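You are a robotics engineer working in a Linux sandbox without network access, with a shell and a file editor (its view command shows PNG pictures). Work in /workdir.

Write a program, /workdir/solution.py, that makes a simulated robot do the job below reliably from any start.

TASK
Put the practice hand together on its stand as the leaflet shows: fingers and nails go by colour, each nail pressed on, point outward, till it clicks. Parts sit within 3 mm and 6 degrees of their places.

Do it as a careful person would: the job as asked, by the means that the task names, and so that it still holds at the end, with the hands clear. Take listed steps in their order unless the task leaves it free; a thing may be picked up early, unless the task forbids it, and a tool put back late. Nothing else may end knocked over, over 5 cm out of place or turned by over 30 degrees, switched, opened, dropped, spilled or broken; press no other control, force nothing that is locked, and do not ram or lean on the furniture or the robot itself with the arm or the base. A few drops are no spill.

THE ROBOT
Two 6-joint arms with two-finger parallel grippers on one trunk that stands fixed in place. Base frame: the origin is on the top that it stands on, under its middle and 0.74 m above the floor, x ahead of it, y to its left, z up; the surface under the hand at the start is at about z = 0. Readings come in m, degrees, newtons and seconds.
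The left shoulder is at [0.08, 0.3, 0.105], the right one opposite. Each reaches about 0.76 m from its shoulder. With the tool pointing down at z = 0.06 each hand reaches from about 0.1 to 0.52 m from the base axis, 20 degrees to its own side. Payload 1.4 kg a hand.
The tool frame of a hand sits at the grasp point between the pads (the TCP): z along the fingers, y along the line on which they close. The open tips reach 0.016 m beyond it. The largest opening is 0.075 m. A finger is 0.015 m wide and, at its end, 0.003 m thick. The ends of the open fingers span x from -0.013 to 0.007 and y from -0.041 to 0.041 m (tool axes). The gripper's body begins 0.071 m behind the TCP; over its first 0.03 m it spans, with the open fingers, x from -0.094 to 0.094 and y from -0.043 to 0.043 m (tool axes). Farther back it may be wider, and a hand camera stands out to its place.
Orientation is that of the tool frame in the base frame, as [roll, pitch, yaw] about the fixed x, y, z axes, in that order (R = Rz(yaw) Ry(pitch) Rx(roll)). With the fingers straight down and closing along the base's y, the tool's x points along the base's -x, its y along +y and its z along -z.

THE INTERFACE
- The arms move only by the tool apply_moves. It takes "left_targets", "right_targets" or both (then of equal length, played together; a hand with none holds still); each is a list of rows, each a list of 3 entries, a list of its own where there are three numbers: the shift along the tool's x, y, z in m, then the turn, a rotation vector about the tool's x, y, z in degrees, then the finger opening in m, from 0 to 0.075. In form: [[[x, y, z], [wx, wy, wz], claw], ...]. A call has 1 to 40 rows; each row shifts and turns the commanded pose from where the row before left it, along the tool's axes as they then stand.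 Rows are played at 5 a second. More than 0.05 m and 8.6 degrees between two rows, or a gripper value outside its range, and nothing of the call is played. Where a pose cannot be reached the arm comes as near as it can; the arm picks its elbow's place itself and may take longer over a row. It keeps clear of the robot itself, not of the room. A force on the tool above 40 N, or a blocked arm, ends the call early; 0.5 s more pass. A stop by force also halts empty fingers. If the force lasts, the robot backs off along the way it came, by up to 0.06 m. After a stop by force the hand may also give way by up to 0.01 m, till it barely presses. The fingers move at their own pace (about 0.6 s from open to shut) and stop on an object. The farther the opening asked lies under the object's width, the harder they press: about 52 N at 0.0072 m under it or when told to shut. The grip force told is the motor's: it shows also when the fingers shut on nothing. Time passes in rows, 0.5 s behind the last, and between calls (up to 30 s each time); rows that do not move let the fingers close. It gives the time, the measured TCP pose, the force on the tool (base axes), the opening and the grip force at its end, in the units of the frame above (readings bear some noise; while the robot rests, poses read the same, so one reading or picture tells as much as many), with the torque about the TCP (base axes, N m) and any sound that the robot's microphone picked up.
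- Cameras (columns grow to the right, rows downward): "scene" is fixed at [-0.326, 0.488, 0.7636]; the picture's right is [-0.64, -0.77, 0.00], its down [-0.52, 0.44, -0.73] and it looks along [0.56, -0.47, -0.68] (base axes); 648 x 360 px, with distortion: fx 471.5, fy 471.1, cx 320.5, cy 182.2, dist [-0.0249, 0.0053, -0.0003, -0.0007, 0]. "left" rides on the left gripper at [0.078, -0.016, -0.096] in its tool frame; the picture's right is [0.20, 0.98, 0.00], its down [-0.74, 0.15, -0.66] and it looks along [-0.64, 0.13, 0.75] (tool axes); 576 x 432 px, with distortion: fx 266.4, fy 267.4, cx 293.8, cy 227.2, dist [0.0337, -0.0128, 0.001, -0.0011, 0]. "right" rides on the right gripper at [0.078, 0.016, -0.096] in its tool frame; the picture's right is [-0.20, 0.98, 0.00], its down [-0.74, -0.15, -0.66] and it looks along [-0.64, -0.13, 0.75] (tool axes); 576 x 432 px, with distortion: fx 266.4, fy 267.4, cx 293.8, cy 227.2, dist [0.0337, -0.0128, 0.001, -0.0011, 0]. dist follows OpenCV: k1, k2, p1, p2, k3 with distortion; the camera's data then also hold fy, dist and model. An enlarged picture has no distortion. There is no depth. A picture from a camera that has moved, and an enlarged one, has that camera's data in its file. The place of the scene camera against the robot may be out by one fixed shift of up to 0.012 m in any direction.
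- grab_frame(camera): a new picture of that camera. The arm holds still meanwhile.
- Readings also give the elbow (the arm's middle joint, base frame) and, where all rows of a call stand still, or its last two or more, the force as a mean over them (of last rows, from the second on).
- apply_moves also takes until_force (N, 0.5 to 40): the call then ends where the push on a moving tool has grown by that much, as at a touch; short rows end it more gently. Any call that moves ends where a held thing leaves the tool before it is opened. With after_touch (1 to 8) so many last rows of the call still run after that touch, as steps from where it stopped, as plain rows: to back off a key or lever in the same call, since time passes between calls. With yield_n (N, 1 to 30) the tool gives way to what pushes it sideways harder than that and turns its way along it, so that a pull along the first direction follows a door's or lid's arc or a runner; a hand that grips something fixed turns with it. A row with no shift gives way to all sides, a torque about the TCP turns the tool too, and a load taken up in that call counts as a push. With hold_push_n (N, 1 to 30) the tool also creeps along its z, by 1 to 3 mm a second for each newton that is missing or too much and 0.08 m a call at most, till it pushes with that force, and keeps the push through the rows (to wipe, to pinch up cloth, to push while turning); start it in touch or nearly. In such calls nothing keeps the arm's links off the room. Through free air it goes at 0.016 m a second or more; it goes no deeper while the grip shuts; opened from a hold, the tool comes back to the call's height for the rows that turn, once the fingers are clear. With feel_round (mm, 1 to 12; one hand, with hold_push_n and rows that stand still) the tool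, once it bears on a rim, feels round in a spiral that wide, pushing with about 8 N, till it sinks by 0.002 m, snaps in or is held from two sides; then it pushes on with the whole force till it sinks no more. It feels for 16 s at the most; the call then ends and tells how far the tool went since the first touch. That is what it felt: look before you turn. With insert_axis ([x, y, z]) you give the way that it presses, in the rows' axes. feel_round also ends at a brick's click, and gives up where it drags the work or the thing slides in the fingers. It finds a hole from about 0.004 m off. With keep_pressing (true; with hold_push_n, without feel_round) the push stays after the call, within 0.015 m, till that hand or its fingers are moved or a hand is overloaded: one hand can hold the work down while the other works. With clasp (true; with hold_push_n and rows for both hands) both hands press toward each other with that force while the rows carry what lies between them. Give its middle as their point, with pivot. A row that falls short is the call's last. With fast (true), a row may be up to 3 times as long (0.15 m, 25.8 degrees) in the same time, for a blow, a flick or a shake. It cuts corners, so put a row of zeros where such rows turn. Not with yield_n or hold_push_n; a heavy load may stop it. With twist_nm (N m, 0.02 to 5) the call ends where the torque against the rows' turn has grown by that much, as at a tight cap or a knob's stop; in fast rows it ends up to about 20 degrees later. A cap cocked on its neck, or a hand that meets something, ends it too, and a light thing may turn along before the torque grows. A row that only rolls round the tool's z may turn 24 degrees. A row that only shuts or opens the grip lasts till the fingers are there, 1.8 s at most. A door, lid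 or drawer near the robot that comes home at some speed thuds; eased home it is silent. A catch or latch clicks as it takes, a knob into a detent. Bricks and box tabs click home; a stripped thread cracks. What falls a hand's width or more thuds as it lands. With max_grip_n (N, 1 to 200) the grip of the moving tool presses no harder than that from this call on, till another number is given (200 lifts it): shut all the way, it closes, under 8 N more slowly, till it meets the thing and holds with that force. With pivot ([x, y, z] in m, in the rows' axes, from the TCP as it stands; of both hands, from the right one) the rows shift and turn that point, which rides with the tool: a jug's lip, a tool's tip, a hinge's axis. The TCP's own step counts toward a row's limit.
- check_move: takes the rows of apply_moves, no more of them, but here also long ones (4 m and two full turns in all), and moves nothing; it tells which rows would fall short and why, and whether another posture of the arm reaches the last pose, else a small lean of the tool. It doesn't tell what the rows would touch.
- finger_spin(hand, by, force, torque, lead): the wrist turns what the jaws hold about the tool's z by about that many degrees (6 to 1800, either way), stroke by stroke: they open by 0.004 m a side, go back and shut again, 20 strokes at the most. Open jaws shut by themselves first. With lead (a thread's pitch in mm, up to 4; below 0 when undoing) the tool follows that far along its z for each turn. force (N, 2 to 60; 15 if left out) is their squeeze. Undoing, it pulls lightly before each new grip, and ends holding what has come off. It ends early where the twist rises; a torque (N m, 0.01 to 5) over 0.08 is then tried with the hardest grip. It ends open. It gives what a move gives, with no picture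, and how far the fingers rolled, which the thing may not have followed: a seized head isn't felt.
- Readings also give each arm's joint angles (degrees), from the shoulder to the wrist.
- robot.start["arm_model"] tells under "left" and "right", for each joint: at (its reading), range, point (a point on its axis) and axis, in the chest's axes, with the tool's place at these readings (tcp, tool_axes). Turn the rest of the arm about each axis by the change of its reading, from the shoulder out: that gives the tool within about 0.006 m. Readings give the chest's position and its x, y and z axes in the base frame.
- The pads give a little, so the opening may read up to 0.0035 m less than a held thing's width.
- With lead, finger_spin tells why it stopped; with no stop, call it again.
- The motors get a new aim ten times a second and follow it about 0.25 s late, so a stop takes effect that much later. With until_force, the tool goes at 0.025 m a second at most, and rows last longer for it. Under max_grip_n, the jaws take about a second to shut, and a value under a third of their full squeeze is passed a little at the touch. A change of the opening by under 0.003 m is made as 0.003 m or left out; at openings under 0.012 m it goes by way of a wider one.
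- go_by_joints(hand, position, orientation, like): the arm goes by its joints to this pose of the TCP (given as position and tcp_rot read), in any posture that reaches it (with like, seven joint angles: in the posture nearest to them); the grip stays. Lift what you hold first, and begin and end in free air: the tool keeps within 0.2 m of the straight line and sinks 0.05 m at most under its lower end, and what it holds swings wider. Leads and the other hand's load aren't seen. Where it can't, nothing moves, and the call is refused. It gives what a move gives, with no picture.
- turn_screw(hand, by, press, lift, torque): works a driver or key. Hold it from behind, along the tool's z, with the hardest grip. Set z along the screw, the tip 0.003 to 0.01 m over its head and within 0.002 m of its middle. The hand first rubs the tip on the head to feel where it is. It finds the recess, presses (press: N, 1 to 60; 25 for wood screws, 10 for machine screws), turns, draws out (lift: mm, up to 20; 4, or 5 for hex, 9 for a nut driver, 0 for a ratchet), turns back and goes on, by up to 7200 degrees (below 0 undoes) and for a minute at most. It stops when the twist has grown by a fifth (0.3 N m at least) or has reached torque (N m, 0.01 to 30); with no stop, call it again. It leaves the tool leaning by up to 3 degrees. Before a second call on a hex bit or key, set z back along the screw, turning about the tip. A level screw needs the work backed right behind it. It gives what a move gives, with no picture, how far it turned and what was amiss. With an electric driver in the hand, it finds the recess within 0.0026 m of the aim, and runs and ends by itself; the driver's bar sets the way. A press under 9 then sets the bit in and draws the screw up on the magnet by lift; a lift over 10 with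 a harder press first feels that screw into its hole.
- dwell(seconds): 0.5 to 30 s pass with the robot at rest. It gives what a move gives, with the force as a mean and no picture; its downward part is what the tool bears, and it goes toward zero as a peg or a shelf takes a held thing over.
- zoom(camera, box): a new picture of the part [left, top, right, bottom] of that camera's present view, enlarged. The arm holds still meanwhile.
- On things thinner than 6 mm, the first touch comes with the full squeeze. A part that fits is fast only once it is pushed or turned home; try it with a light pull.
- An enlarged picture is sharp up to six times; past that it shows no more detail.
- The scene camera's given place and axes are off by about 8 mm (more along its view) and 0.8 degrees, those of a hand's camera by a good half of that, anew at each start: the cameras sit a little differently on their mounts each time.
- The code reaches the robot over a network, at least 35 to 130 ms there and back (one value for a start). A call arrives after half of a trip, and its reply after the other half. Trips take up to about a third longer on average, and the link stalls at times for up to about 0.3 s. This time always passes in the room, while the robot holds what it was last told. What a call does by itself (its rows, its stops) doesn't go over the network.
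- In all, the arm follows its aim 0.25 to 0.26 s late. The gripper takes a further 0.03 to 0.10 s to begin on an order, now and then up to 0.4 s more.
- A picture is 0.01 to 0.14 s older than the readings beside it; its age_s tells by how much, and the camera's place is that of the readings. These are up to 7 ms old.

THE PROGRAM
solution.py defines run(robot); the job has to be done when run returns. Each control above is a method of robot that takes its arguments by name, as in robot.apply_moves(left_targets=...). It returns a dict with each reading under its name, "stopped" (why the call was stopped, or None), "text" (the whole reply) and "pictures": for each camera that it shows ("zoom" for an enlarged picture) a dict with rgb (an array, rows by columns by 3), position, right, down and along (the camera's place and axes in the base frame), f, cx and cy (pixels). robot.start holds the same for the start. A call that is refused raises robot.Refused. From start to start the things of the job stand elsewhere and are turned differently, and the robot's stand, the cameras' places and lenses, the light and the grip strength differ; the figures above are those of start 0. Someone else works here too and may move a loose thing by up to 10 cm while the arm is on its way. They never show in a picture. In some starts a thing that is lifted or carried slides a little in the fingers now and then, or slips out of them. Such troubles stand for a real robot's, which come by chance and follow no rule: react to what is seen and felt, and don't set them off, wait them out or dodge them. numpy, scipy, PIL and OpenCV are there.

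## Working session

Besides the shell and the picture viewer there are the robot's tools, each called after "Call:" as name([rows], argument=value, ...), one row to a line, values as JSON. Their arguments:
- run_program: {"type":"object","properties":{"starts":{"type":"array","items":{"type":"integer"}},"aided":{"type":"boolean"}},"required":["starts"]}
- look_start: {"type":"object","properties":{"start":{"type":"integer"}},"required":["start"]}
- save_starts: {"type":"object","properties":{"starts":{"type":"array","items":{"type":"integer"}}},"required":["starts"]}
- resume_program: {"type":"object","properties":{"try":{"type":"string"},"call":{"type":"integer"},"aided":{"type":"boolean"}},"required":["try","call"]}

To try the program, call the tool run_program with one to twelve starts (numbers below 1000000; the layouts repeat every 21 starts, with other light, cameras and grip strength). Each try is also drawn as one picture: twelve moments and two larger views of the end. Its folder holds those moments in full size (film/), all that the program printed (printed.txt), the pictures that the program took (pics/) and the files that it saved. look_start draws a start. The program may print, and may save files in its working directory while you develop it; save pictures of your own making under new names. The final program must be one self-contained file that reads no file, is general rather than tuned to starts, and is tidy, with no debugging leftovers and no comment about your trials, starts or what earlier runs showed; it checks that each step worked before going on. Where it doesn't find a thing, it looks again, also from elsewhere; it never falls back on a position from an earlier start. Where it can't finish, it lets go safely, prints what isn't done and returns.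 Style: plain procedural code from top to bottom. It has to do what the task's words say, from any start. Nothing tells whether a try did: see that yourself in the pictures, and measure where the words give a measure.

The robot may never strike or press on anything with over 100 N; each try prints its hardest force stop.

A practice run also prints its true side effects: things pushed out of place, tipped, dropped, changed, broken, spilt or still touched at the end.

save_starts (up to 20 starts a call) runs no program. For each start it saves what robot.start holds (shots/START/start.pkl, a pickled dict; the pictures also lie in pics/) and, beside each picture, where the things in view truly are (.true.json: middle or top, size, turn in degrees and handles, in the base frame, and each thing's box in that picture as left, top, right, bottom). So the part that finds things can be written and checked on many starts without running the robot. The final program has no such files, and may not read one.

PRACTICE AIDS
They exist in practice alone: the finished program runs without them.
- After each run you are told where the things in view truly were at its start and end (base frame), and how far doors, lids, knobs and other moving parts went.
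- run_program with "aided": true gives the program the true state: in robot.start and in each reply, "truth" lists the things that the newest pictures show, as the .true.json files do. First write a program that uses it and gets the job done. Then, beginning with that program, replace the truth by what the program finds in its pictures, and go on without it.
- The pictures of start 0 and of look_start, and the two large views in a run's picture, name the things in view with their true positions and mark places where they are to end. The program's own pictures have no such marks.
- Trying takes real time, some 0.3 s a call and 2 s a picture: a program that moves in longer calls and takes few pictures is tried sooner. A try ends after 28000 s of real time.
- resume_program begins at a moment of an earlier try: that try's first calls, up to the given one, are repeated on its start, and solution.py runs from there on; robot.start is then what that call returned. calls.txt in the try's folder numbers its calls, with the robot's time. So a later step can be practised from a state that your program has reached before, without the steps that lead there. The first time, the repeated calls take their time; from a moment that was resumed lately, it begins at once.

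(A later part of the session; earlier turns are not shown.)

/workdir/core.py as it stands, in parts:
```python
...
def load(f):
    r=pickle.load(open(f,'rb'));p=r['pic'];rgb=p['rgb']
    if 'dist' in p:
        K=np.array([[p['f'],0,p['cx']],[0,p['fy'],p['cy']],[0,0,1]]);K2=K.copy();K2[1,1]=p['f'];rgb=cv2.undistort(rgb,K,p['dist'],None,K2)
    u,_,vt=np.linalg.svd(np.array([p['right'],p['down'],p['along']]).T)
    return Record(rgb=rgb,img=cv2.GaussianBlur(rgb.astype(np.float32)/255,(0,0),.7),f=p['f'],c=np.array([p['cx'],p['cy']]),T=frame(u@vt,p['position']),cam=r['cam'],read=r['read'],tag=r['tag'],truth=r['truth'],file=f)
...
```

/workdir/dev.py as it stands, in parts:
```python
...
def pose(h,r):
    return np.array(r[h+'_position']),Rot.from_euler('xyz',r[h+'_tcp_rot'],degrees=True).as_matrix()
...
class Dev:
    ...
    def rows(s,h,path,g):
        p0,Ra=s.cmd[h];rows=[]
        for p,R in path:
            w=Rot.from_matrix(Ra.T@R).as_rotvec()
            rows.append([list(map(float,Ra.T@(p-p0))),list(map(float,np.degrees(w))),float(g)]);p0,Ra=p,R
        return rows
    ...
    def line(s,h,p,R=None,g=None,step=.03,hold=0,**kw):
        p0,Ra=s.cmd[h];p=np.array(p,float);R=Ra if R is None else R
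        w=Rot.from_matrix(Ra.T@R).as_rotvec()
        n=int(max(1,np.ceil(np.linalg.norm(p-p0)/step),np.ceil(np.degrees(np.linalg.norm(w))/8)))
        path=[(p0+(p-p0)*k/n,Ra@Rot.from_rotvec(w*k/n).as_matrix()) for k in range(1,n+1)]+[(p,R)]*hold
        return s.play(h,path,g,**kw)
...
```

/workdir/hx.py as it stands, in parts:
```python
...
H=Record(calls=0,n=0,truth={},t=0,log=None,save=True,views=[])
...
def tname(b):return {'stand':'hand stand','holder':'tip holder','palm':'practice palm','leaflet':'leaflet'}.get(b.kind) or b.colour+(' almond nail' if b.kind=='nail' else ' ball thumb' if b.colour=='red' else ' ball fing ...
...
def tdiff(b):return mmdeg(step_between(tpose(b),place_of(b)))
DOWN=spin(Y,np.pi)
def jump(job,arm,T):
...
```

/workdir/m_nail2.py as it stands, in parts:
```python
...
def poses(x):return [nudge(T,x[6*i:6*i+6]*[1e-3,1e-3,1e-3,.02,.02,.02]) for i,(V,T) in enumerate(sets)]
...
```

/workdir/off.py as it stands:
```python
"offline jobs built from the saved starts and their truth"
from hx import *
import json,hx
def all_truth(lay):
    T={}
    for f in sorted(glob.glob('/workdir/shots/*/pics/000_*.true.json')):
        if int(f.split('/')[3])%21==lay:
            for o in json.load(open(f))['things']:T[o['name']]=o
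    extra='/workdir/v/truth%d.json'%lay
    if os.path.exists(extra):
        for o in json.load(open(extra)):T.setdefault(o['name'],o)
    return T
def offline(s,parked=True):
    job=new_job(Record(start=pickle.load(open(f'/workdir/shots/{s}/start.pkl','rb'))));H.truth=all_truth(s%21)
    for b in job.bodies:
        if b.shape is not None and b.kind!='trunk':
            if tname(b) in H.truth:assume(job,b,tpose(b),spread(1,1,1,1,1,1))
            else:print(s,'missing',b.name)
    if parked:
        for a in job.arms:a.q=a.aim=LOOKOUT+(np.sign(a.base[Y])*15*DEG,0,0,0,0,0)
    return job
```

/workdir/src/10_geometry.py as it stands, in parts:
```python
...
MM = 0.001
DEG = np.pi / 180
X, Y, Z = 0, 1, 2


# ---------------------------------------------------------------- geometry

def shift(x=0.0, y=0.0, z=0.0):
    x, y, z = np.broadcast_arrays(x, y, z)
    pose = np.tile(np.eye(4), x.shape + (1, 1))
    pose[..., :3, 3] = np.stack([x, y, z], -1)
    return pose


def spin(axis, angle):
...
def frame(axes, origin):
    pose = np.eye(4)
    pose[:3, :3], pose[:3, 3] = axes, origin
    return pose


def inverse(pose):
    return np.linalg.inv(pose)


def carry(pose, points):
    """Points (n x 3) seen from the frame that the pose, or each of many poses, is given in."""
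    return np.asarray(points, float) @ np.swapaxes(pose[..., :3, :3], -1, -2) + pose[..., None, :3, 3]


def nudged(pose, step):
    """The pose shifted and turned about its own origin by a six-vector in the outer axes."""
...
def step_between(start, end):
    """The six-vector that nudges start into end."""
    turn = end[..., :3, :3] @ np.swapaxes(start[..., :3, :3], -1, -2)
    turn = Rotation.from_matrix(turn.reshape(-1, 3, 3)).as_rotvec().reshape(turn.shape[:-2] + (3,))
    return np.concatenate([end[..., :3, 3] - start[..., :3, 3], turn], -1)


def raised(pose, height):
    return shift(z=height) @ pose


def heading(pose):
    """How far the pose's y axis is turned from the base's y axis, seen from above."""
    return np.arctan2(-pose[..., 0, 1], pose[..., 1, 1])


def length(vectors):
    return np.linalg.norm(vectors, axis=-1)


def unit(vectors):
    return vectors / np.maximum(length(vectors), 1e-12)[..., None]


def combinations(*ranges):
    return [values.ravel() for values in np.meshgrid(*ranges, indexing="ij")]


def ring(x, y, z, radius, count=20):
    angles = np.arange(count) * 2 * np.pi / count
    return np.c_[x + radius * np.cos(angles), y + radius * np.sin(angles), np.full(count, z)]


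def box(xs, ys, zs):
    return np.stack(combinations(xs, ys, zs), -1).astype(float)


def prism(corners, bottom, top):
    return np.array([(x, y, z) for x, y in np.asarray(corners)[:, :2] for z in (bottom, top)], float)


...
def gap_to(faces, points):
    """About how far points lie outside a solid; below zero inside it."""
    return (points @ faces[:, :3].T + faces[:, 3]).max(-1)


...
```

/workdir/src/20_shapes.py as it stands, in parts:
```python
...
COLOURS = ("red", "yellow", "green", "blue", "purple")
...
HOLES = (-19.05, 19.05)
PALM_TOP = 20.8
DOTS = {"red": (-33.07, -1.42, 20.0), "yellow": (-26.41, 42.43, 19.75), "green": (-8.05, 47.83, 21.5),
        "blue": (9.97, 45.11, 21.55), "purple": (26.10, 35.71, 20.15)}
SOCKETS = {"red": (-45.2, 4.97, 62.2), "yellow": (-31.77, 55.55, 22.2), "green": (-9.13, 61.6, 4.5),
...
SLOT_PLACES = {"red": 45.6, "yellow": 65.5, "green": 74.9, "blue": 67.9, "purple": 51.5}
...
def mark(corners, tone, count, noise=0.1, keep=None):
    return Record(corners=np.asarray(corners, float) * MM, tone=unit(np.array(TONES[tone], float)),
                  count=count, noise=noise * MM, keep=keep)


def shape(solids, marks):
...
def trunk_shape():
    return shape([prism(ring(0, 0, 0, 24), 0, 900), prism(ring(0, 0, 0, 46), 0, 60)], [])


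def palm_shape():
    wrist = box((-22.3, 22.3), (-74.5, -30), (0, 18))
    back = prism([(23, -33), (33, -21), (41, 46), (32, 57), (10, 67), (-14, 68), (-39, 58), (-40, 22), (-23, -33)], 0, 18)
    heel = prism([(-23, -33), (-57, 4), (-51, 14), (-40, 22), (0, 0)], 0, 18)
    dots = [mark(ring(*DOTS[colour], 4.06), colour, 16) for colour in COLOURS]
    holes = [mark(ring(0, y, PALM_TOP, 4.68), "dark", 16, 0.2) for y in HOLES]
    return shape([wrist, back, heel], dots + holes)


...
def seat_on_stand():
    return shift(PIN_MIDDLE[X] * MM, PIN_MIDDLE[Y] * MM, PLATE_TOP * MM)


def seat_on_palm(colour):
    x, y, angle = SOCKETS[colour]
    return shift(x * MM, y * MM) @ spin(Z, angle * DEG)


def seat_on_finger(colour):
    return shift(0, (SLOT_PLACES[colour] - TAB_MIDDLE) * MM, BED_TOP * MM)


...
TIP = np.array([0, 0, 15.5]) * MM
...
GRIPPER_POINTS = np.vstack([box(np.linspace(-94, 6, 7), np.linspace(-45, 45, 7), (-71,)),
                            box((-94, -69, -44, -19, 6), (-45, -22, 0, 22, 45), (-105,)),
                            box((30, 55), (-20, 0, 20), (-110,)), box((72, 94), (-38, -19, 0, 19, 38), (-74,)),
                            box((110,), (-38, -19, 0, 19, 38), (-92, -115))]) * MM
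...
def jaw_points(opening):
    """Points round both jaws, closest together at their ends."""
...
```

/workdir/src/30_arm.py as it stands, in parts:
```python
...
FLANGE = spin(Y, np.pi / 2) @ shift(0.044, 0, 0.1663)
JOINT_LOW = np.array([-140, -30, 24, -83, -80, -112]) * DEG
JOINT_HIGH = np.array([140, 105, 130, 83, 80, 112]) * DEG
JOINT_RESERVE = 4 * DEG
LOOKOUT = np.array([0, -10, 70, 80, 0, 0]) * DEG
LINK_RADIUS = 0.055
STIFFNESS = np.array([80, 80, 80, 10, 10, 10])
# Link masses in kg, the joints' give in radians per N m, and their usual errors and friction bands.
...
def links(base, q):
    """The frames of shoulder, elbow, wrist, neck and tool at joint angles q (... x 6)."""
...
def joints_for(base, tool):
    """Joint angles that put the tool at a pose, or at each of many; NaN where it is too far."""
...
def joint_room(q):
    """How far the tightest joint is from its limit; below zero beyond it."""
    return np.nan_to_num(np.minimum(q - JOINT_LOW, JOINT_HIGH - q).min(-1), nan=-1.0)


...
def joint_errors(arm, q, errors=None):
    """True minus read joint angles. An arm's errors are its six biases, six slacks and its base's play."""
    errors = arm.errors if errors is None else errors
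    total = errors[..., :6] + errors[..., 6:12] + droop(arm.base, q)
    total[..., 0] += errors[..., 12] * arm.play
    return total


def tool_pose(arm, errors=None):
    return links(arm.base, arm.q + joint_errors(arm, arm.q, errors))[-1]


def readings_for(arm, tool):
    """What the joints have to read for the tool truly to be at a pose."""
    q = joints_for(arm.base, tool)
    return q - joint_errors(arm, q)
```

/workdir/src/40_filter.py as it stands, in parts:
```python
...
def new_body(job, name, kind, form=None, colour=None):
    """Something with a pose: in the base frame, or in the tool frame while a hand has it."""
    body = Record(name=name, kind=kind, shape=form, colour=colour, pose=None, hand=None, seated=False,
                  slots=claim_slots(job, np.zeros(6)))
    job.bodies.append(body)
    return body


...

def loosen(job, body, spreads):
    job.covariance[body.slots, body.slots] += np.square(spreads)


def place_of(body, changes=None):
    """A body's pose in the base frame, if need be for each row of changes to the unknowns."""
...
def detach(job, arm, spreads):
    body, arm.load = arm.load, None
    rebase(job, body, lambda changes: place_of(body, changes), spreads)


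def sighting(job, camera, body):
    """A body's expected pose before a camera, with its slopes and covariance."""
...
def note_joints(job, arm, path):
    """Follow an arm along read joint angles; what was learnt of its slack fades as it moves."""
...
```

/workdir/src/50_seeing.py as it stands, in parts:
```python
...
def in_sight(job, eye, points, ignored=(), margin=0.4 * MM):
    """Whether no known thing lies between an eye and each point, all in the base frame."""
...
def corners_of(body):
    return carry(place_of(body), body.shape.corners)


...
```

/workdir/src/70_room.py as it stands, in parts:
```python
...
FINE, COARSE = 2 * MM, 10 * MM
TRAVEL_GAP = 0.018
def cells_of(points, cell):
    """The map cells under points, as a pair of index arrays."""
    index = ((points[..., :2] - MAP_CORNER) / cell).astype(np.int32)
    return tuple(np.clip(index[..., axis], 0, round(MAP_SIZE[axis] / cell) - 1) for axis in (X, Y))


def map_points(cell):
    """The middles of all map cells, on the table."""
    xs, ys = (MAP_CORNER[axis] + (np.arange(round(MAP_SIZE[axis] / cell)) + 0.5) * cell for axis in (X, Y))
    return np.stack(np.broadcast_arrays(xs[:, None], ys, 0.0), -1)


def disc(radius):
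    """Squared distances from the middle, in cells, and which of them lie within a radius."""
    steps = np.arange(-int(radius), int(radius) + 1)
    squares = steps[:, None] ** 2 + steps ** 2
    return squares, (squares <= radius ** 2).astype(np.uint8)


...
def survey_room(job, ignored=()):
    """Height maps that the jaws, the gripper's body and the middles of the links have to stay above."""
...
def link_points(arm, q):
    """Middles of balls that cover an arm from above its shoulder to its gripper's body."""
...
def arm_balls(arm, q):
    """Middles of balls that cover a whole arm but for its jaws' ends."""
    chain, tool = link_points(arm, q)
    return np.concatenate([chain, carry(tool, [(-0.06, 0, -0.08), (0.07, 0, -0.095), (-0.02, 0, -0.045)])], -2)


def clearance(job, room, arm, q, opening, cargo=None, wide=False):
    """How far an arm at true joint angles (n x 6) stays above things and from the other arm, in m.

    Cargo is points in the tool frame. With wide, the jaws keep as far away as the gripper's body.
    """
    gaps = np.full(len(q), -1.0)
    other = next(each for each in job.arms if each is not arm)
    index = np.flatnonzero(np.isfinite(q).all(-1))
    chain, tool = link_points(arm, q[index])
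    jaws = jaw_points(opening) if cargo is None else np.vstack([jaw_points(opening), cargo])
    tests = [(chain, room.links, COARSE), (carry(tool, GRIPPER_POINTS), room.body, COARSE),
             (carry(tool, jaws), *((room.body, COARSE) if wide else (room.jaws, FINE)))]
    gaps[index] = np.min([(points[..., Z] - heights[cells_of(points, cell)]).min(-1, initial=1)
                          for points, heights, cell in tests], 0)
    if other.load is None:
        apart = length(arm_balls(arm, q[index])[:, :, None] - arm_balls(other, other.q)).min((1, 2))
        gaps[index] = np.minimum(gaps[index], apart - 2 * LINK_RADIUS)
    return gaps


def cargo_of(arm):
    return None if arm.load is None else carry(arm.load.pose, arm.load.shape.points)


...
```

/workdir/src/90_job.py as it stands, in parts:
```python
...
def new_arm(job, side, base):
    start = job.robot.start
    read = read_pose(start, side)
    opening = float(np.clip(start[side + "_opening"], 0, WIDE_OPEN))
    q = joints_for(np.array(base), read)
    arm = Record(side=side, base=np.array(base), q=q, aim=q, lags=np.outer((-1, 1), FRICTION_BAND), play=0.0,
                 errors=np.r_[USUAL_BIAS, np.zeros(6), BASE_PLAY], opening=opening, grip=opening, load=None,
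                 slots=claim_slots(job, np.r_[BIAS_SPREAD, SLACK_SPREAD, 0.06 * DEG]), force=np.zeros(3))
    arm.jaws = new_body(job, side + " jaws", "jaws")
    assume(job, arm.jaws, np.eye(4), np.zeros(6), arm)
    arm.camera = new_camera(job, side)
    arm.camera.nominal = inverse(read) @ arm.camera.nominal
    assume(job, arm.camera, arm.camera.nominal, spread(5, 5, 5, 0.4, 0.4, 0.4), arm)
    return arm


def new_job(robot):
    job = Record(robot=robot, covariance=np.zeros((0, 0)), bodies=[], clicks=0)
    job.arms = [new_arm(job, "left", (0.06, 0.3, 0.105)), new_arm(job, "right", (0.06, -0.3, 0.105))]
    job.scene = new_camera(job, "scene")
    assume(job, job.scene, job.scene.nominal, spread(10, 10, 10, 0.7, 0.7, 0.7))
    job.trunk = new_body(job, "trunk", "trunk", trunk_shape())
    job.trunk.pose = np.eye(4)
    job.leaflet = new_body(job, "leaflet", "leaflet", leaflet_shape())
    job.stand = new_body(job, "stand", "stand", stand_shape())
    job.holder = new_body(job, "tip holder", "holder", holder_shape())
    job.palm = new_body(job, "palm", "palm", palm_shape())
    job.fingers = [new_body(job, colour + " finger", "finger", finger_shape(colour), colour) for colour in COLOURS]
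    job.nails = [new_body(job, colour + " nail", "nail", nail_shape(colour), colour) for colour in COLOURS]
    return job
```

View /workdir/v/a.png

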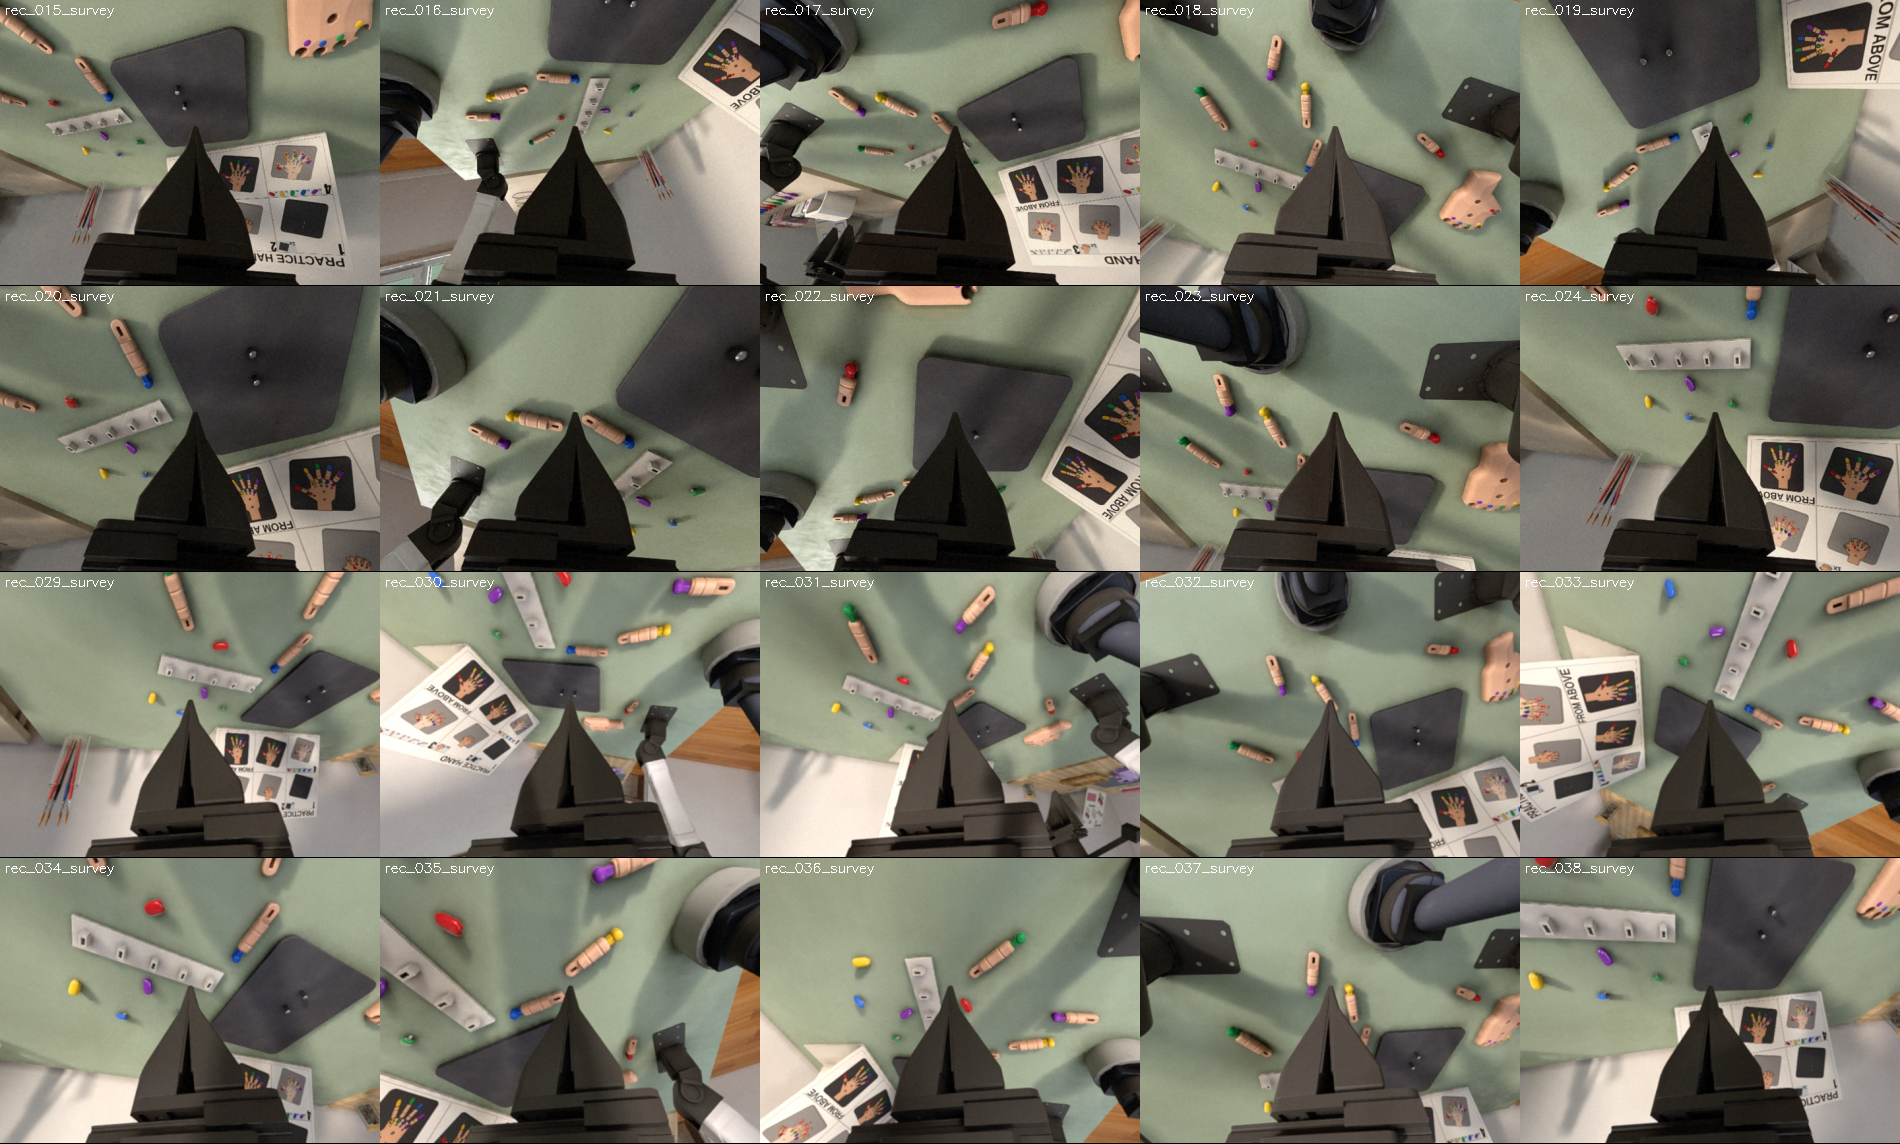

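```bash
cd /workdir && python3 - <<'EOF'
import re
def sub(f,a,b,n=1):
    s=open(f).read();assert s.count(a)>=1,(f,a);open(f,'w').write(s.replace(a,b) if n==0 else s.replace(a,b,n))
sub('src/10_geometry.py','''X, Y, Z = 0, 1, 2
''','''X, Y, Z = 0, 1, 2


class Setback(Exception):
    """A step did not go as planned. The job looks again and goes on from what it finds."""
''')
sub('src/20_shapes.py','''    return shape([prism(ring(0, 0, 0, 24), 0, 900), prism(ring(0, 0, 0, 46), 0, 60)], [])''',
'''    """The robot's post, and the foot and plate of each arm."""
    feet = [prism(ring(60, y, 0, 45), 0, 130) for y in (-300, 300)]
    plates = [box((20, 100), (y - 102, y + 102), (0, 20)) for y in (-300, 300)]
    return shape([prism(ring(0, 0, 0, 24), 0, 900), prism(ring(0, 0, 0, 46), 0, 60)] + feet + plates, [])''')
sub('src/20_shapes.py','''def palm_shape():
''','''def palm_shape(width=WRIST_WIDTH):
    """The palm is soft: it is as much narrower as its wrist is squeezed."""
''')
sub('src/20_shapes.py','''    dots = [mark(ring(*DOTS[colour], 4.06), colour, 16) for colour in COLOURS]
    holes = [mark(ring(0, y, PALM_TOP, 4.68), "dark", 16, 0.2) for y in HOLES]
    return shape([wrist, back, heel], dots + holes)''','''    squeeze = (min(width / WRIST_WIDTH, 1), 1, 1)
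    dots = [mark(ring(*DOTS[colour], 4.06) * squeeze, colour, 16) for colour in COLOURS]
    holes = [mark(ring(0, y, PALM_TOP, 4.68) * squeeze, "dark", 16, 0.2) for y in HOLES]
    return shape([part * squeeze for part in (wrist, back, heel)], dots + holes)''')
sub('src/20_shapes.py','PALM_TOP = 20.8\n','PALM_TOP = 20.8\nWRIST_WIDTH = 47.9\n')
sub('src/40_filter.py','''def loosen(job, body, spreads):
    job.covariance[body.slots, body.slots] += np.square(spreads)
''','''def loosen(job, body, spreads, about=None):
    """Allow that a body has shifted, and turned about its origin or about a point in its outer frame."""
    changes = np.diag(spreads)
    if about is not None:
        changes[:, :3] += np.cross(changes[:, 3:], body.pose[:3, 3] - about)
    job.covariance[np.ix_(body.slots, body.slots)] += changes.T @ changes
''')
sub('src/40_filter.py','''pose=None, hand=None, seated=False,
''','''pose=None, hand=None, seen=False,
                  seated=False, parent=None, seat=None, ''')
sub('src/40_filter.py','''seat=None,                   slots''','''seat=None, slots''')
sub('src/90_job.py','''    return job
''','''    job.palm.parent, job.palm.seat = job.stand, seat_on_stand()
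    for finger, nail in zip(job.fingers, job.nails):
        finger.parent, finger.seat = job.palm, seat_on_palm(finger.colour)
        nail.parent, nail.seat = finger, seat_on_finger(nail.colour)
    job.parts = [job.palm] + job.fingers + job.nails
    return job
''')
sub('src/90_job.py','bodies=[], clicks=0)','bodies=[], clicks=0, random=np.random.default_rng(0))')
sub('src/90_job.py','''0.06 * DEG]), force=np.zeros(3))''','''0.06 * DEG]), width=0.0)''')
EOF
cat > src/60_moving.py <<'EOF'


# ---------------------------------------------------------------- moving
# The joints are springs with dry friction: each comes to rest a lag short of its aim. The lags
# are learnt as the arm moves, and a push is made by leading the aims beyond the joints.

def read_pose(reply, side):
    turn = Rotation.from_euler("xyz", reply[side + "_tcp_rot"], degrees=True)
    return frame(turn.as_matrix(), reply[side + "_position"])


def rows_for(arm, aims):
    """Rows that lead from the present aim through joint aims, split where they would be too long."""
    corners = np.vstack([arm.aim, aims])
    tools = links(arm.base, corners)[-1]
    steps = step_between(tools[:-1], tools[1:])
    counts = np.maximum(length(steps[:, :3]) / 0.042, length(steps[:, 3:]) / (7.5 * DEG)).astype(int) + 1
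    between = [np.linspace(start, end, count + 1)[1:] for start, end, count in zip(corners, aims, counts)]
    tools = links(arm.base, np.vstack([arm.aim] + between))[-1]
    steps = step_between(np.eye(4), inverse(tools[:-1]) @ tools[1:])
    return [[step[:3].tolist(), (step[3:] / DEG).tolist(), float(arm.grip)] for step in steps]


def listen(job, reply):
    job.clicks += sum(sound in str(reply.get("heard", "")) for sound in ("snap", "click"))
    return reply


def send(job, arm, aims, **options):
    """Play joint aims in one call, and see that it ran to its end with the load still in the jaws."""
    reply = listen(job, job.robot.apply_moves(**{arm.side + "_targets": rows_for(arm, aims)}, **options))
    stopped = reply["stopped"]
    reached = joints_for(arm.base, read_pose(reply, arm.side))
    on_the_way = [] if stopped else [q for q in aims[:-1] if abs(q[0] - reached[0]) > DEG]
    note_joints(job, arm, np.array(on_the_way + [reached]))
    arm.aim = reached if stopped else aims[-1]
    arm.opening = max(reply[arm.side + "_opening"], 0.0)
    if arm.load is not None and ("left the tool" in str(stopped) or arm.opening < 0.5 * arm.width):
        body = arm.load
        detach(job, arm, np.zeros(6))
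        raise Setback(f"the {body.name} slipped out of the jaws")
    if stopped:
        raise Setback(f"the {arm.side} arm was stopped: {stopped}")


def follow(job, arm, path, free=True):
    """Move through read joint angles, a row for each."""
    aims, ways, before = [], np.zeros(6), arm.q
    for q in path:
        moving = np.abs(q - before) > 0.02 * DEG
        ways, before = np.where(moving, np.sign(q - before), ways), np.where(moving, q, before)
        aims.append(q + arm.lags.mean(0) + ways * (arm.lags[1] - arm.lags[0]) / 2)
    for first in range(0, len(aims), 30):
        send(job, arm, aims[first:first + 30])
    if free:
        for lags, way in zip(arm.lags, (-1, 1)):
            lags += (ways == way) * np.clip(0.4 * (arm.aim - arm.q - lags), -0.1 * DEG, 0.1 * DEG)


def line_between(start, end, pace):
    """Poses along a straight line from after its start to its end, at most pace metres apart."""
    step = step_between(start, end)
    count = int(max(1, np.ceil(length(step[:3]) / pace), np.ceil(length(step[3:]) / (5 * DEG))))
    return nudged(start, np.linspace(0, 1, count + 1)[1:, None] * step)


def path_through(arm, tools):
    path = readings_for(arm, np.array(tools))
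    if joint_room(path).min() < -JOINT_RESERVE:
        raise Setback(f"the {arm.side} arm cannot reach")
    return path


def glide(job, arm, tool, pace=0.015, free=True):
    """Move the tool along a straight line."""
    follow(job, arm, path_through(arm, line_between(tool_pose(arm), tool, pace)), free)


def sweep(arm, start, end):
    """Joint angles on the way from start to end, eased at both ends and close enough together to be rows."""
    tools = links(arm.base, np.linspace(start, end, 21))[-1]
    steps = step_between(tools[:-1], tools[1:])
    count = int(20 * max(length(steps[:, :3]).max() / 0.03, length(steps[:, 3:]).max() / (6 * DEG))) + 1
    shares = np.r_[0.4, np.arange(1, count), count - 0.4, count] / count
    return start + shares[:, None] * (end - start)


def point_slopes(arm, spot):
    """How a spot of the tool moves with each joint (3 x 6)."""
    places = carry(links(arm.base, arm.q + np.vstack([np.zeros(6), 1e-6 * np.eye(6)]))[-1], [spot])[:, 0]
    return (places[1:] - places[0]).T / 1e-6


def spot_at(arm, spot):
    return carry(tool_pose(arm), [spot])[0]


def home_in(job, arm, spot, target, tolerance, drop=0.0):
    """Bring a spot of the tool to where the shoulder alone would lower it by drop onto a target.

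    Only the wrist and the shoulder move, since they take the finest steps.
    """
    joints = [1, 3, 4]
    for _ in range(8):
        slopes = point_slopes(arm, spot)
        miss = target - spot_at(arm, spot) + drop * slopes[:, 1] / slopes[Z, 1]
        turns = np.linalg.solve(slopes[:, joints], miss)
        shifts = np.abs(turns) * length(slopes.T[joints]) / tolerance / (2.5 if drop else 1, 1, 1)
        if shifts.max() < 1:
            return
        q = arm.q.copy()
        q[joints] += np.clip(turns, -2 * DEG, 2 * DEG) * (shifts > 0.7)
        follow(job, arm, [q])


def sink(job, arm, depth):
    """Lower the tool by the shoulder alone, which leaves the wrist as it was set."""
    q = arm.q.copy()
    q[1] -= depth / point_slopes(arm, TIP)[Z, 1]
    follow(job, arm, np.linspace(arm.q, q, 5)[1:], free=False)


def push(job, arm, tools, spot, force):
    """Lead the tool through poses while a spot of it pushes down with a force in N."""
    lead = point_slopes(arm, spot)[Z] * -force / STIFFNESS
    send(job, arm, path_through(arm, tools) + arm.lags.mean(0) + lead)


def press(job, arm, spot, forces):
    """Push straight down with growing forces until something clicks, then ease off. True if it clicked."""
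    start, clicks, depth = tool_pose(arm), job.clicks, 0.0
    for force in forces:
        push(job, arm, [raised(start, -depth)] * 2, spot, force)
        depth = carry(start, [spot])[0, Z] - spot_at(arm, spot)[Z]
        if depth > 0.02 or job.clicks > clicks:
            break
    for share in (0.4, 0):
        push(job, arm, [tool_pose(arm)] * 2, spot, share * force)
    return job.clicks > clicks


def set_opening(job, arm, opening, force=200):
    """Open or shut the jaws where they are, and wait for them."""
    arm.grip = opening
    send(job, arm, np.tile(arm.q + arm.lags.mean(0), (2 if force > 60 else 7, 1)), max_grip_n=force)
EOF
python3 - <<'EOF'
s=open('/workdir/src/70_room.py').read()
a=s.index('def clearance(');b=s.index('def cargo_of')
s=s[:a]+'''def clearance(room, arm, q, opening, cargo=None, wide=False):
    """How far an arm at true joint angles (n x 6) stays above things, in m.

    Cargo is points in the tool frame. With wide, the jaws keep as far away as the gripper's body.
    """
    chain, tool = link_points(arm, q)
    jaws = jaw_points(opening) if cargo is None else np.vstack([jaw_points(opening), cargo])
    tests = [(chain, room.links, COARSE), (carry(tool, GRIPPER_POINTS), room.body, COARSE),
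             (carry(tool, jaws), *((room.body, COARSE) if wide else (room.jaws, FINE)))]
    return np.min([(points[..., Z] - heights[cells_of(points, cell)]).min(-1) for points, heights, cell in tests], 0)


def other_arm(job, arm):
    return next(each for each in job.arms if each is not arm)


def travel_gaps(job, room, arm, q):
    """How far an arm at read joint angles (n x 6) stays from things and from the other arm."""
    other = other_arm(job, arm)
    apart = length(arm_balls(arm, q)[:, :, None] - arm_balls(other, other.q)).min((1, 2)) - 2 * LINK_RADIUS
    cargo = None if arm.load is None else carry(arm.load.pose, arm.load.shape.points)
    return np.minimum(apart, clearance(room, arm, q + joint_errors(arm, q), max(arm.opening, arm.grip), cargo, True))


def plan_travel(job, arm, goal):
    """Read joint angles to sweep through, so as to reach a goal without touching anything; or None."""
    room = survey_room(job)
    start_gap, goal_gap = travel_gaps(job, room, arm, np.array([arm.q, goal]))

    def open_way(start, end, first_gap=1.0, last_gap=1.0):
        q = np.linspace(start, end, int(np.abs(end - start).max() / (1.5 * DEG)) + 3)
        tips = links(arm.base, q)[-1][:, :3, 3]
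        needed = np.minimum(first_gap + 0.15 * length(tips - tips[0]), last_gap + 0.15 * length(tips - tips[-1]))
        return (travel_gaps(job, room, arm, q) > np.minimum(needed - 2 * MM, TRAVEL_GAP)).all()

    if open_way(arm.q, goal, start_gap, goal_gap):
        return [goal]
    count = 600
    stops = arm.q + job.random.choice([0, 0.25, 0.5, 0.75, 1], (count, 1)) * (goal - arm.q)
    stops += job.random.uniform(0, 1, (count, 1)) ** 2 * (0, 1, 1, 1, 0, 0) * (LOOKOUT - stops)
    stops += job.random.normal(0, 12 * DEG, (count, 6)) * job.random.uniform(0, 1.5, (count, 1))
    stops = stops[(joint_room(stops) > 0) & (travel_gaps(job, room, arm, stops) > 1.5 * TRAVEL_GAP)]
    first, last = [], []
    for stop in stops[np.argsort(effort(stops - arm.q) + effort(stops - goal))[:250]]:
        leaves, arrives = open_way(arm.q, stop, first_gap=start_gap), open_way(stop, goal, last_gap=goal_gap)
        if leaves and arrives:
            return [stop, goal]
        for one, two in [(stop, end) for end in last[:6]] * leaves + [(start, stop) for start in first[:6]] * arrives:
            if open_way(one, two):
                return [one, two, goal]
        first += [stop] * leaves
        last += [stop] * arrives
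    return None


def effort(turns):
    return length(turns * (1, 1.5, 1, 0.6, 0.5, 0.3))


def pass_through(job, arm, stops):
    follow(job, arm, np.vstack([sweep(arm, start, end) for start, end in zip([arm.q] + stops, stops)]))


def travel(job, arm, goal):
    """Go to read joint angles through free air."""
    stops = plan_travel(job, arm, goal)
    if stops is None:
        raise Setback(f"the {arm.side} arm finds no free way")
    pass_through(job, arm, stops)


def park(job, arm):
    """Draw an arm up and turn it a little outward, away from the other arm's work."""
    rest = LOOKOUT + (np.sign(arm.base[Y]) * 15 * DEG, 0, 0, 0, 0, 0)
    if np.abs(arm.q - rest).max() > 3 * DEG:
        travel(job, arm, rest)


def take_vantage(job, arm, points, distance, used=(), steepness=50 * DEG):
    """Go to where an arm's camera sees points from about a distance and from none of the used directions."""
    count, middle, room = 3000, points.mean(0), survey_room(job)
    turns, tilts, leans, across, up, away = job.random.uniform(
        (-np.pi, -1, -0.8, -0.4, -0.6, 0.8), (np.pi, 0.6, 0.8, 0.4, -0.25, 1.6), (count, 6)).T
    axes = spin(Z, turns) @ DOWN @ spin(Y, tilts) @ spin(X, leans)
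    sights = unit(np.c_[across, up, np.ones(count)]) * (away * distance)[:, None]
    tools = shift(*(middle - carry(axes @ arm.camera.pose, sights[:, None])[:, 0]).T) @ axes
    q = readings_for(arm, tools)
    usable = joint_room(q) > 0
    usable[usable] = travel_gaps(job, room, arm, q[usable]) > 0.03
    q, away, eyes = q[usable], away[usable], (tools[usable] @ arm.camera.pose)[:, :3, 3]
    directions = unit(eyes - middle)
    costs = 0.3 * effort(q - arm.q) + 2 * np.abs(away - 1) + 2 * np.abs(np.arcsin(directions[:, Z]) - steepness)
    costs += sum(3 * np.exp(-(length(directions - direction) / 0.6) ** 2) for direction in used)
    for k in np.argsort(costs)[:30]:
        stops = in_sight(job, eyes[k], middle + [(0, 0, 0.03)], [arm.jaws]).all() and plan_travel(job, arm, q[k])
        if stops:
            pass_through(job, arm, stops)
            return directions[k]
    return None
'''
open('/workdir/src/70_room.py','w').write(s)
s=open('/workdir/src/30_arm.py').read()
s=s.replace("LINK_RADIUS = 0.055\n","DOWN = spin(Y, np.pi)\nLINK_RADIUS = 0.055\n").replace("[-140, -30, 24,","[-140, -22, 24,")
open('/workdir/src/30_arm.py','w').write(s)
s=open('/workdir/src/40_filter.py').read()
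s=s.replace('''    body, arm.load = arm.load, None
''','''    body, arm.load, arm.load.seen = arm.load, None, False
''').replace('''    body, arm.load, arm.load.seen = arm.load, None, False
''','''    body, arm.load = arm.load, None
    body.seen = False
    if body.kind == "palm":
        body.shape = palm_shape()
''')
open('/workdir/src/40_filter.py','w').write(s)
EOF
cat > src/80_planning.py <<'EOF'


# ---------------------------------------------------------------- choosing grasps
# Few grasps reach both where a part lies and its seat. Where none does, the part is put down on a
# free spot and taken anew, by either hand. Costs count in such steps.

PAD = np.array([1.1, 0, 9.5]) * MM
NAIL_AT_REST = shift(z=5.9 * MM) @ spin(X, -24 * DEG)
# By kind: the jaws' opening, their squeeze in N, and how high the part hovers before it is seated.
HANDLING = {"palm": Record(opening=0.066, squeeze=40, rise=0.026),
            "finger": Record(opening=0.031, squeeze=30, rise=0.028),
            "nail": Record(opening=0.027, squeeze=50, rise=0.024)}


def jaw_poses(turns, tilts):
    """Tool poses with the pads' middle over the origin and the jaws' lowest corner level with it."""
    lift = 6 * MM * (np.cos(tilts) + np.abs(np.sin(tilts)))
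    return shift(z=lift) @ spin(Z, turns) @ DOWN @ spin(Y, tilts) @ shift(*-PAD)


def grasps_of(body):
    """Tool poses in an upright part's frame that take it across its width, and what each costs at the seat."""
    if body.kind == "palm":
        places, floor, most_tilt = (-45, -54, -62), 3, 36
    elif body.kind == "finger":
        places, floor, most_tilt = (0.55 * SLOT_PLACES[body.colour] + 3, SLOT_PLACES[body.colour] - 12), 2.5, 36
    else:
        places, floor, most_tilt = (-2.5,), -0.8, 54
    places, turns, tilts = combinations(places, (-np.pi / 2, np.pi / 2), np.arange(-most_tilt, most_tilt + 1, 6) * DEG)
    dips = 1.5 * np.abs(np.sin(tilts)) * (body.kind == "nail")
    tools = shift(0, places * MM, (floor - dips) * MM) @ jaw_poses(turns, tilts)
    costs = ((tilts - 5 * DEG) / (30 * DEG)) ** 2 * (1.5 if body.kind == "nail" else 0.4)
    costs += np.abs(places - places[0]) / 60
    gripper = carry(tools, np.vstack([jaw_points(np.ptp(body.shape.parts[0][:, X]) + 6 * MM), GRIPPER_POINTS]))
    fits = (gap_to_shape(body, gripper) > 0).all(-1) | (body.kind != "palm")
    return Record(tools=tools[fits], costs=costs[fits])


def gap_to_shape(body, points):
    return np.min([gap_to(faces, points) for faces in body.shape.solids], 0)


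def approach(body, tools):
    """The poses on the way down to a tool pose: the nearer one straight above it."""
    low = raised(tools, HANDLING[body.kind].rise)
    return low @ shift(z=-0.025), low


def strain(room, arm, body, tools, reserve=0.0):
    """What it costs an arm to work on a part at tool poses: endless where it is out of reach or blocked."""
    flat = tools.reshape(-1, 4, 4)
    q = joints_for(arm.base, np.stack([flat, *approach(body, flat)]))
    spare = joint_room(q - joint_errors(arm, q)).min(0) + reserve
    gaps = np.full(len(flat), -1.0)
    for index in np.array_split(np.flatnonzero(spare > 0), len(flat) // 4000 + 1):
        gaps[index] = clearance(room, arm, q[0, index], HANDLING[body.kind].opening) + reserve / DEG * MM
        gaps[index] = np.minimum(gaps[index], clearance(room, arm, q[1, index], HANDLING[body.kind].opening) - 5 * MM)
    costs = 1.5 * np.exp(-np.abs(spare) / (3 * DEG))
    return np.where(gaps > 0.5 * MM, costs, np.inf).reshape(tools.shape[:-2])


def seat_of(body):
    return place_of(body.parent) @ body.seat


def room_at_seat(job, body):
    return survey_room(job, family_of(job, body) + [body.parent] * (body.kind == "nail"))


def family_of(job, body):
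    """A body and all that sits on it."""
    return [body] + [each for part in job.parts if part.parent is body and part.seated for each in family_of(job, part)]


def free_spots(job, room, body, count):
    """Poses in which a part could lie on bare table, well away from all else."""
    crowded = cv2.dilate(((room.heights > 0) | ~job.table).astype(np.uint8), disc(0.016 / FINE)[1])
    places = map_points(FINE)[crowded == 0]
    places = places[job.random.integers(len(places), size=4 * count)]
    spots = shift(*places.T) @ spin(Z, job.random.uniform(-np.pi, np.pi, len(places)))
    spots = spots @ NAIL_AT_REST if body.kind == "nail" else spots
    return spots[~crowded[cells_of(carry(spots, body.shape.points), FINE)].any(-1)][:count]


def plan_for(job, body):
    """What it costs to finish a part from each grasp of each arm, and from each of some free spots."""
    grasps = grasps_of(body)
    room, seat_room = survey_room(job, family_of(job, body)), room_at_seat(job, body)
    spots = free_spots(job, room, body, 700)
    held = np.array([strain(seat_room, arm, body, seat_of(body) @ grasps.tools) for arm in job.arms]) + grasps.costs
    at_spots = np.array([strain(room, arm, body, spots[:, None] @ grasps.tools) for arm in job.arms])
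    at_spots += awkwardness(spots[:, None] @ grasps.tools)
    for _ in range(4):
        lying = np.sort((at_spots + held[:, None]).transpose(1, 0, 2).reshape(len(spots), -1), 1)[:, :2].mean(1) + 1
        held = np.minimum(held, (at_spots + lying[:, None]).min(1))
    return Record(room=room, seat_room=seat_room, grasps=grasps, spots=spots, held=held, lying=lying)


def awkwardness(tools):
    """A cost for tool poses at the table that lean far, most of all toward the camera's side."""
    return 0.3 * ((np.arcsin(tools[..., Z, X]) - 8 * DEG) / (40 * DEG)) ** 4


def pick_costs(job, plan, body, poses):
    """What it costs to finish a part that lies at poses (... x 4 x 4), by each arm and grasp (... x 2 x grasps)."""
    tools = poses[..., None, :, :] @ plan.grasps.tools
    return np.stack([strain(plan.room, arm, body, tools) + awkwardness(tools) for arm in job.arms], -2) + plan.held
EOF
sed -i 's/^DOWN=spin(Y,np.pi)$//' hx.py
cat >> hx.py <<'EOF'
def hull_table(job):
    pts=[corners_of(b) for b in job.parts+[job.stand,job.holder] if b.pose is not None]+[np.array([[.06,.4,0],[.06,-.4,0],[0,0,0]])]
    r,c=cells_of(np.vstack(pts),FINE);m=np.zeros(map_points(FINE).shape[:2],np.uint8)
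    cv2.fillConvexPoly(m,cv2.convexHull(np.c_[c,r].astype(np.int32)),1);job.table=cv2.dilate(m,disc(15)[1])>0
EOF
cat > t2.py <<'EOF'
from off import *
def chain(job,b):
    plan=plan_for(job,b);P=b.pose;out=[]
    for step in range(5):
        c=pick_costs(job,plan,b,P)
        if not np.isfinite(c).any():return out+['NOPICK' if np.isfinite(plan.held).any() else 'NOSEAT']
        i,g=np.unravel_index(c.argmin(),c.shape);a=job.arms[i];G=plan.grasps.tools[g]
        out.append('%s%+d'%(a.side[0],round(np.arcsin(G[2,0])/DEG)))
        s=strain(plan.seat_room,a,b,(seat_of(b)@G)[None])[0]+plan.grasps.costs[g]
        d=strain(plan.room,a,b,plan.spots@G)+awkwardness(plan.spots@G)+plan.lying
        if s<=d.min():return out+['(%.1f)'%s]
        P=plan.spots[d.argmin()]
    return out+['LOOP']
for s in map(int,sys.argv[1:]):
    job=offline(s);hull_table(job);t=time.time();o=[]
    for b in job.parts:
        if b.kind=='nail' and H.truth[tname(b)]['tilt']>35:b.pose=shift(*b.pose[:2,3])@spin(Z,heading(b.pose))@NAIL_AT_REST
        o.append(''.join(chain(job,b)));b.pose=seat_of(b);b.seated=True
    print(s,' '.join(o),'%.0fs'%(time.time()-t),flush=True)
EOF
(python3 t2.py 0 1 2 3 4 5 6 7 8 9 10 > v/o1.txt 2>&1 &  python3 t2.py 11 12 13 14 15 16 17 18 19 20 > v/o2.txt 2>&1; wait); cat v/o1.txt v/o2.txt
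```

```text
0 l+24l+12(0.4) NOPICK r+0l-18(0.2) r+12l-24(0.4) l-6l-18(0.2) r+36r+0l-18(0.2) r-18l+0(0.1) r+0l-24(1.4) NOPICK NOPICK r+6l-24(1.4) 7s
1 NOSEAT NOPICK NOSEAT NOSEAT l-6l+30(0.8) NOSEAT NOPICK NOPICK NOSEAT NOPICK NOSEAT 6s
2 NOSEAT NOSEAT NOSEAT NOSEAT NOPICK NOSEAT NOPICK NOPICK NOSEAT NOSEAT NOSEAT 6s
3 l+6r-30(0.7) NOPICK r+30r+0(0.0) r+0(0.0) r+30r+0(0.0) r+12r+6(0.0) NOPICK NOPICK NOPICK r+0(0.5) r+24r+6(0.0) 6s
4 NOSEAT NOSEAT NOSEAT NOSEAT NOSEAT NOSEAT NOPICK NOPICK NOSEAT NOSEAT NOSEAT 5s
5 l+12(0.2) l-18(0.9) l-12(0.1) r+12l-6(0.1) l-6(0.1) NOPICK r-24l+6(0.2) r+0l-6(0.2) r-18l-12(0.5) NOPICK r+54r-24l-12(0.5) 6s
6 NOSEAT NOSEAT NOSEAT NOSEAT NOPICK NOSEAT NOSEAT NOPICK NOSEAT NOSEAT NOSEAT 5s
7 NOSEAT NOSEAT NOSEAT NOSEAT NOSEAT NOSEAT NOPICK NOPICK NOSEAT NOSEAT NOSEAT 5s
8 l+0l-24(0.4) NOSEAT r-6l+0(0.0) NOPICK NOPICK r+0l-6(0.1) NOPICK r-54l+6(0.0) NOPICK r-12l+6(0.0) NOPICK 6s
9 NOPICK NOPICK l+6(0.1) l+6(0.1) l+6(0.0) l-6(0.1) l+0(0.1) r+30l+6(0.0) l-24l+6(0.0) l-6(0.2) r+24l-6(0.2) 6s
10 l+6(0.2) r+0l+0(0.0) r+6l-18(0.2) r+30r-6l-24(0.4) r+6l-24(0.4) r+6l-24(0.4) l+0(0.1) NOPICK NOPICK r-12l-30(2.0) r+0l-30(2.0) 6s
11 NOPICK NOSEAT r+6l+0(0.0) NOPICK r+0l+0(0.0) r+6l+0(0.0) NOPICK r-24l+6(0.0) r-30l+6(0.0) r+24l+6(0.0) r-12l+6(0.1) 7s
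12 l+6l+6(0.5) NOPICK r+18r-18(0.2) r-12r-12(0.1) NOPICK r+12(0.2) r+36r-18(0.9) r+36r-24(1.4) r+18r-18(0.9) r+18(0.4) r-12(0.5) 6s
13 missing tip holder
13 l-12r-24(0.4) NOSEAT r-12(0.1) r-36r+0(0.0) r+6(0.0) r-36r+0(0.0) NOSEAT NOPICK NOPICK NOPICK NOPICK 7s
14 NOSEAT NOSEAT NOSEAT NOSEAT NOPICK NOSEAT NOPICK NOPICK NOSEAT NOSEAT NOSEAT 5s
15 NOSEAT NOSEAT NOSEAT NOPICK NOSEAT NOSEAT NOSEAT NOPICK NOSEAT r-36(4.0) NOSEAT 5s
16 NOSEAT NOSEAT NOSEAT NOSEAT NOPICK NOSEAT NOPICK NOPICK NOSEAT NOSEAT NOSEAT 6s
17 missing tip holder
17 r+0r-30(0.5) NOSEAT r-6(0.1) NOPICK r-12(0.2) NOPICK NOSEAT NOPICK NOPICK NOPICK NOPICK 7s
18 l+24r-30(0.5) r+30r+0(0.0) r+6(0.1) r+0r+0(0.0) NOPICK r+12(0.0) r+0(0.1) r+6(0.0) r+6(0.0) NOPICK r-48r+0(0.1) 6s
19 l-6(0.1) r+24l+6(0.0) r-18l+6(0.1) r+30l+12(0.1) l+0(0.9) r+12l+6(0.3) r+24l+6(0.0) r+24l+12(0.2) r-18l+12(0.4) NOPICK r+48l+12(0.2) 6s
20 NOSEAT NOPICK r+24r-6(0.1) r+24(1.1) l-12l-12(0.1) r+18l+18l-12(0.1) r+30r-12(0.5) r+54r+0(0.1) r-30l+6(0.1) r-12l-6(0.2) r+54l+24l-6(0.2) 5s
```

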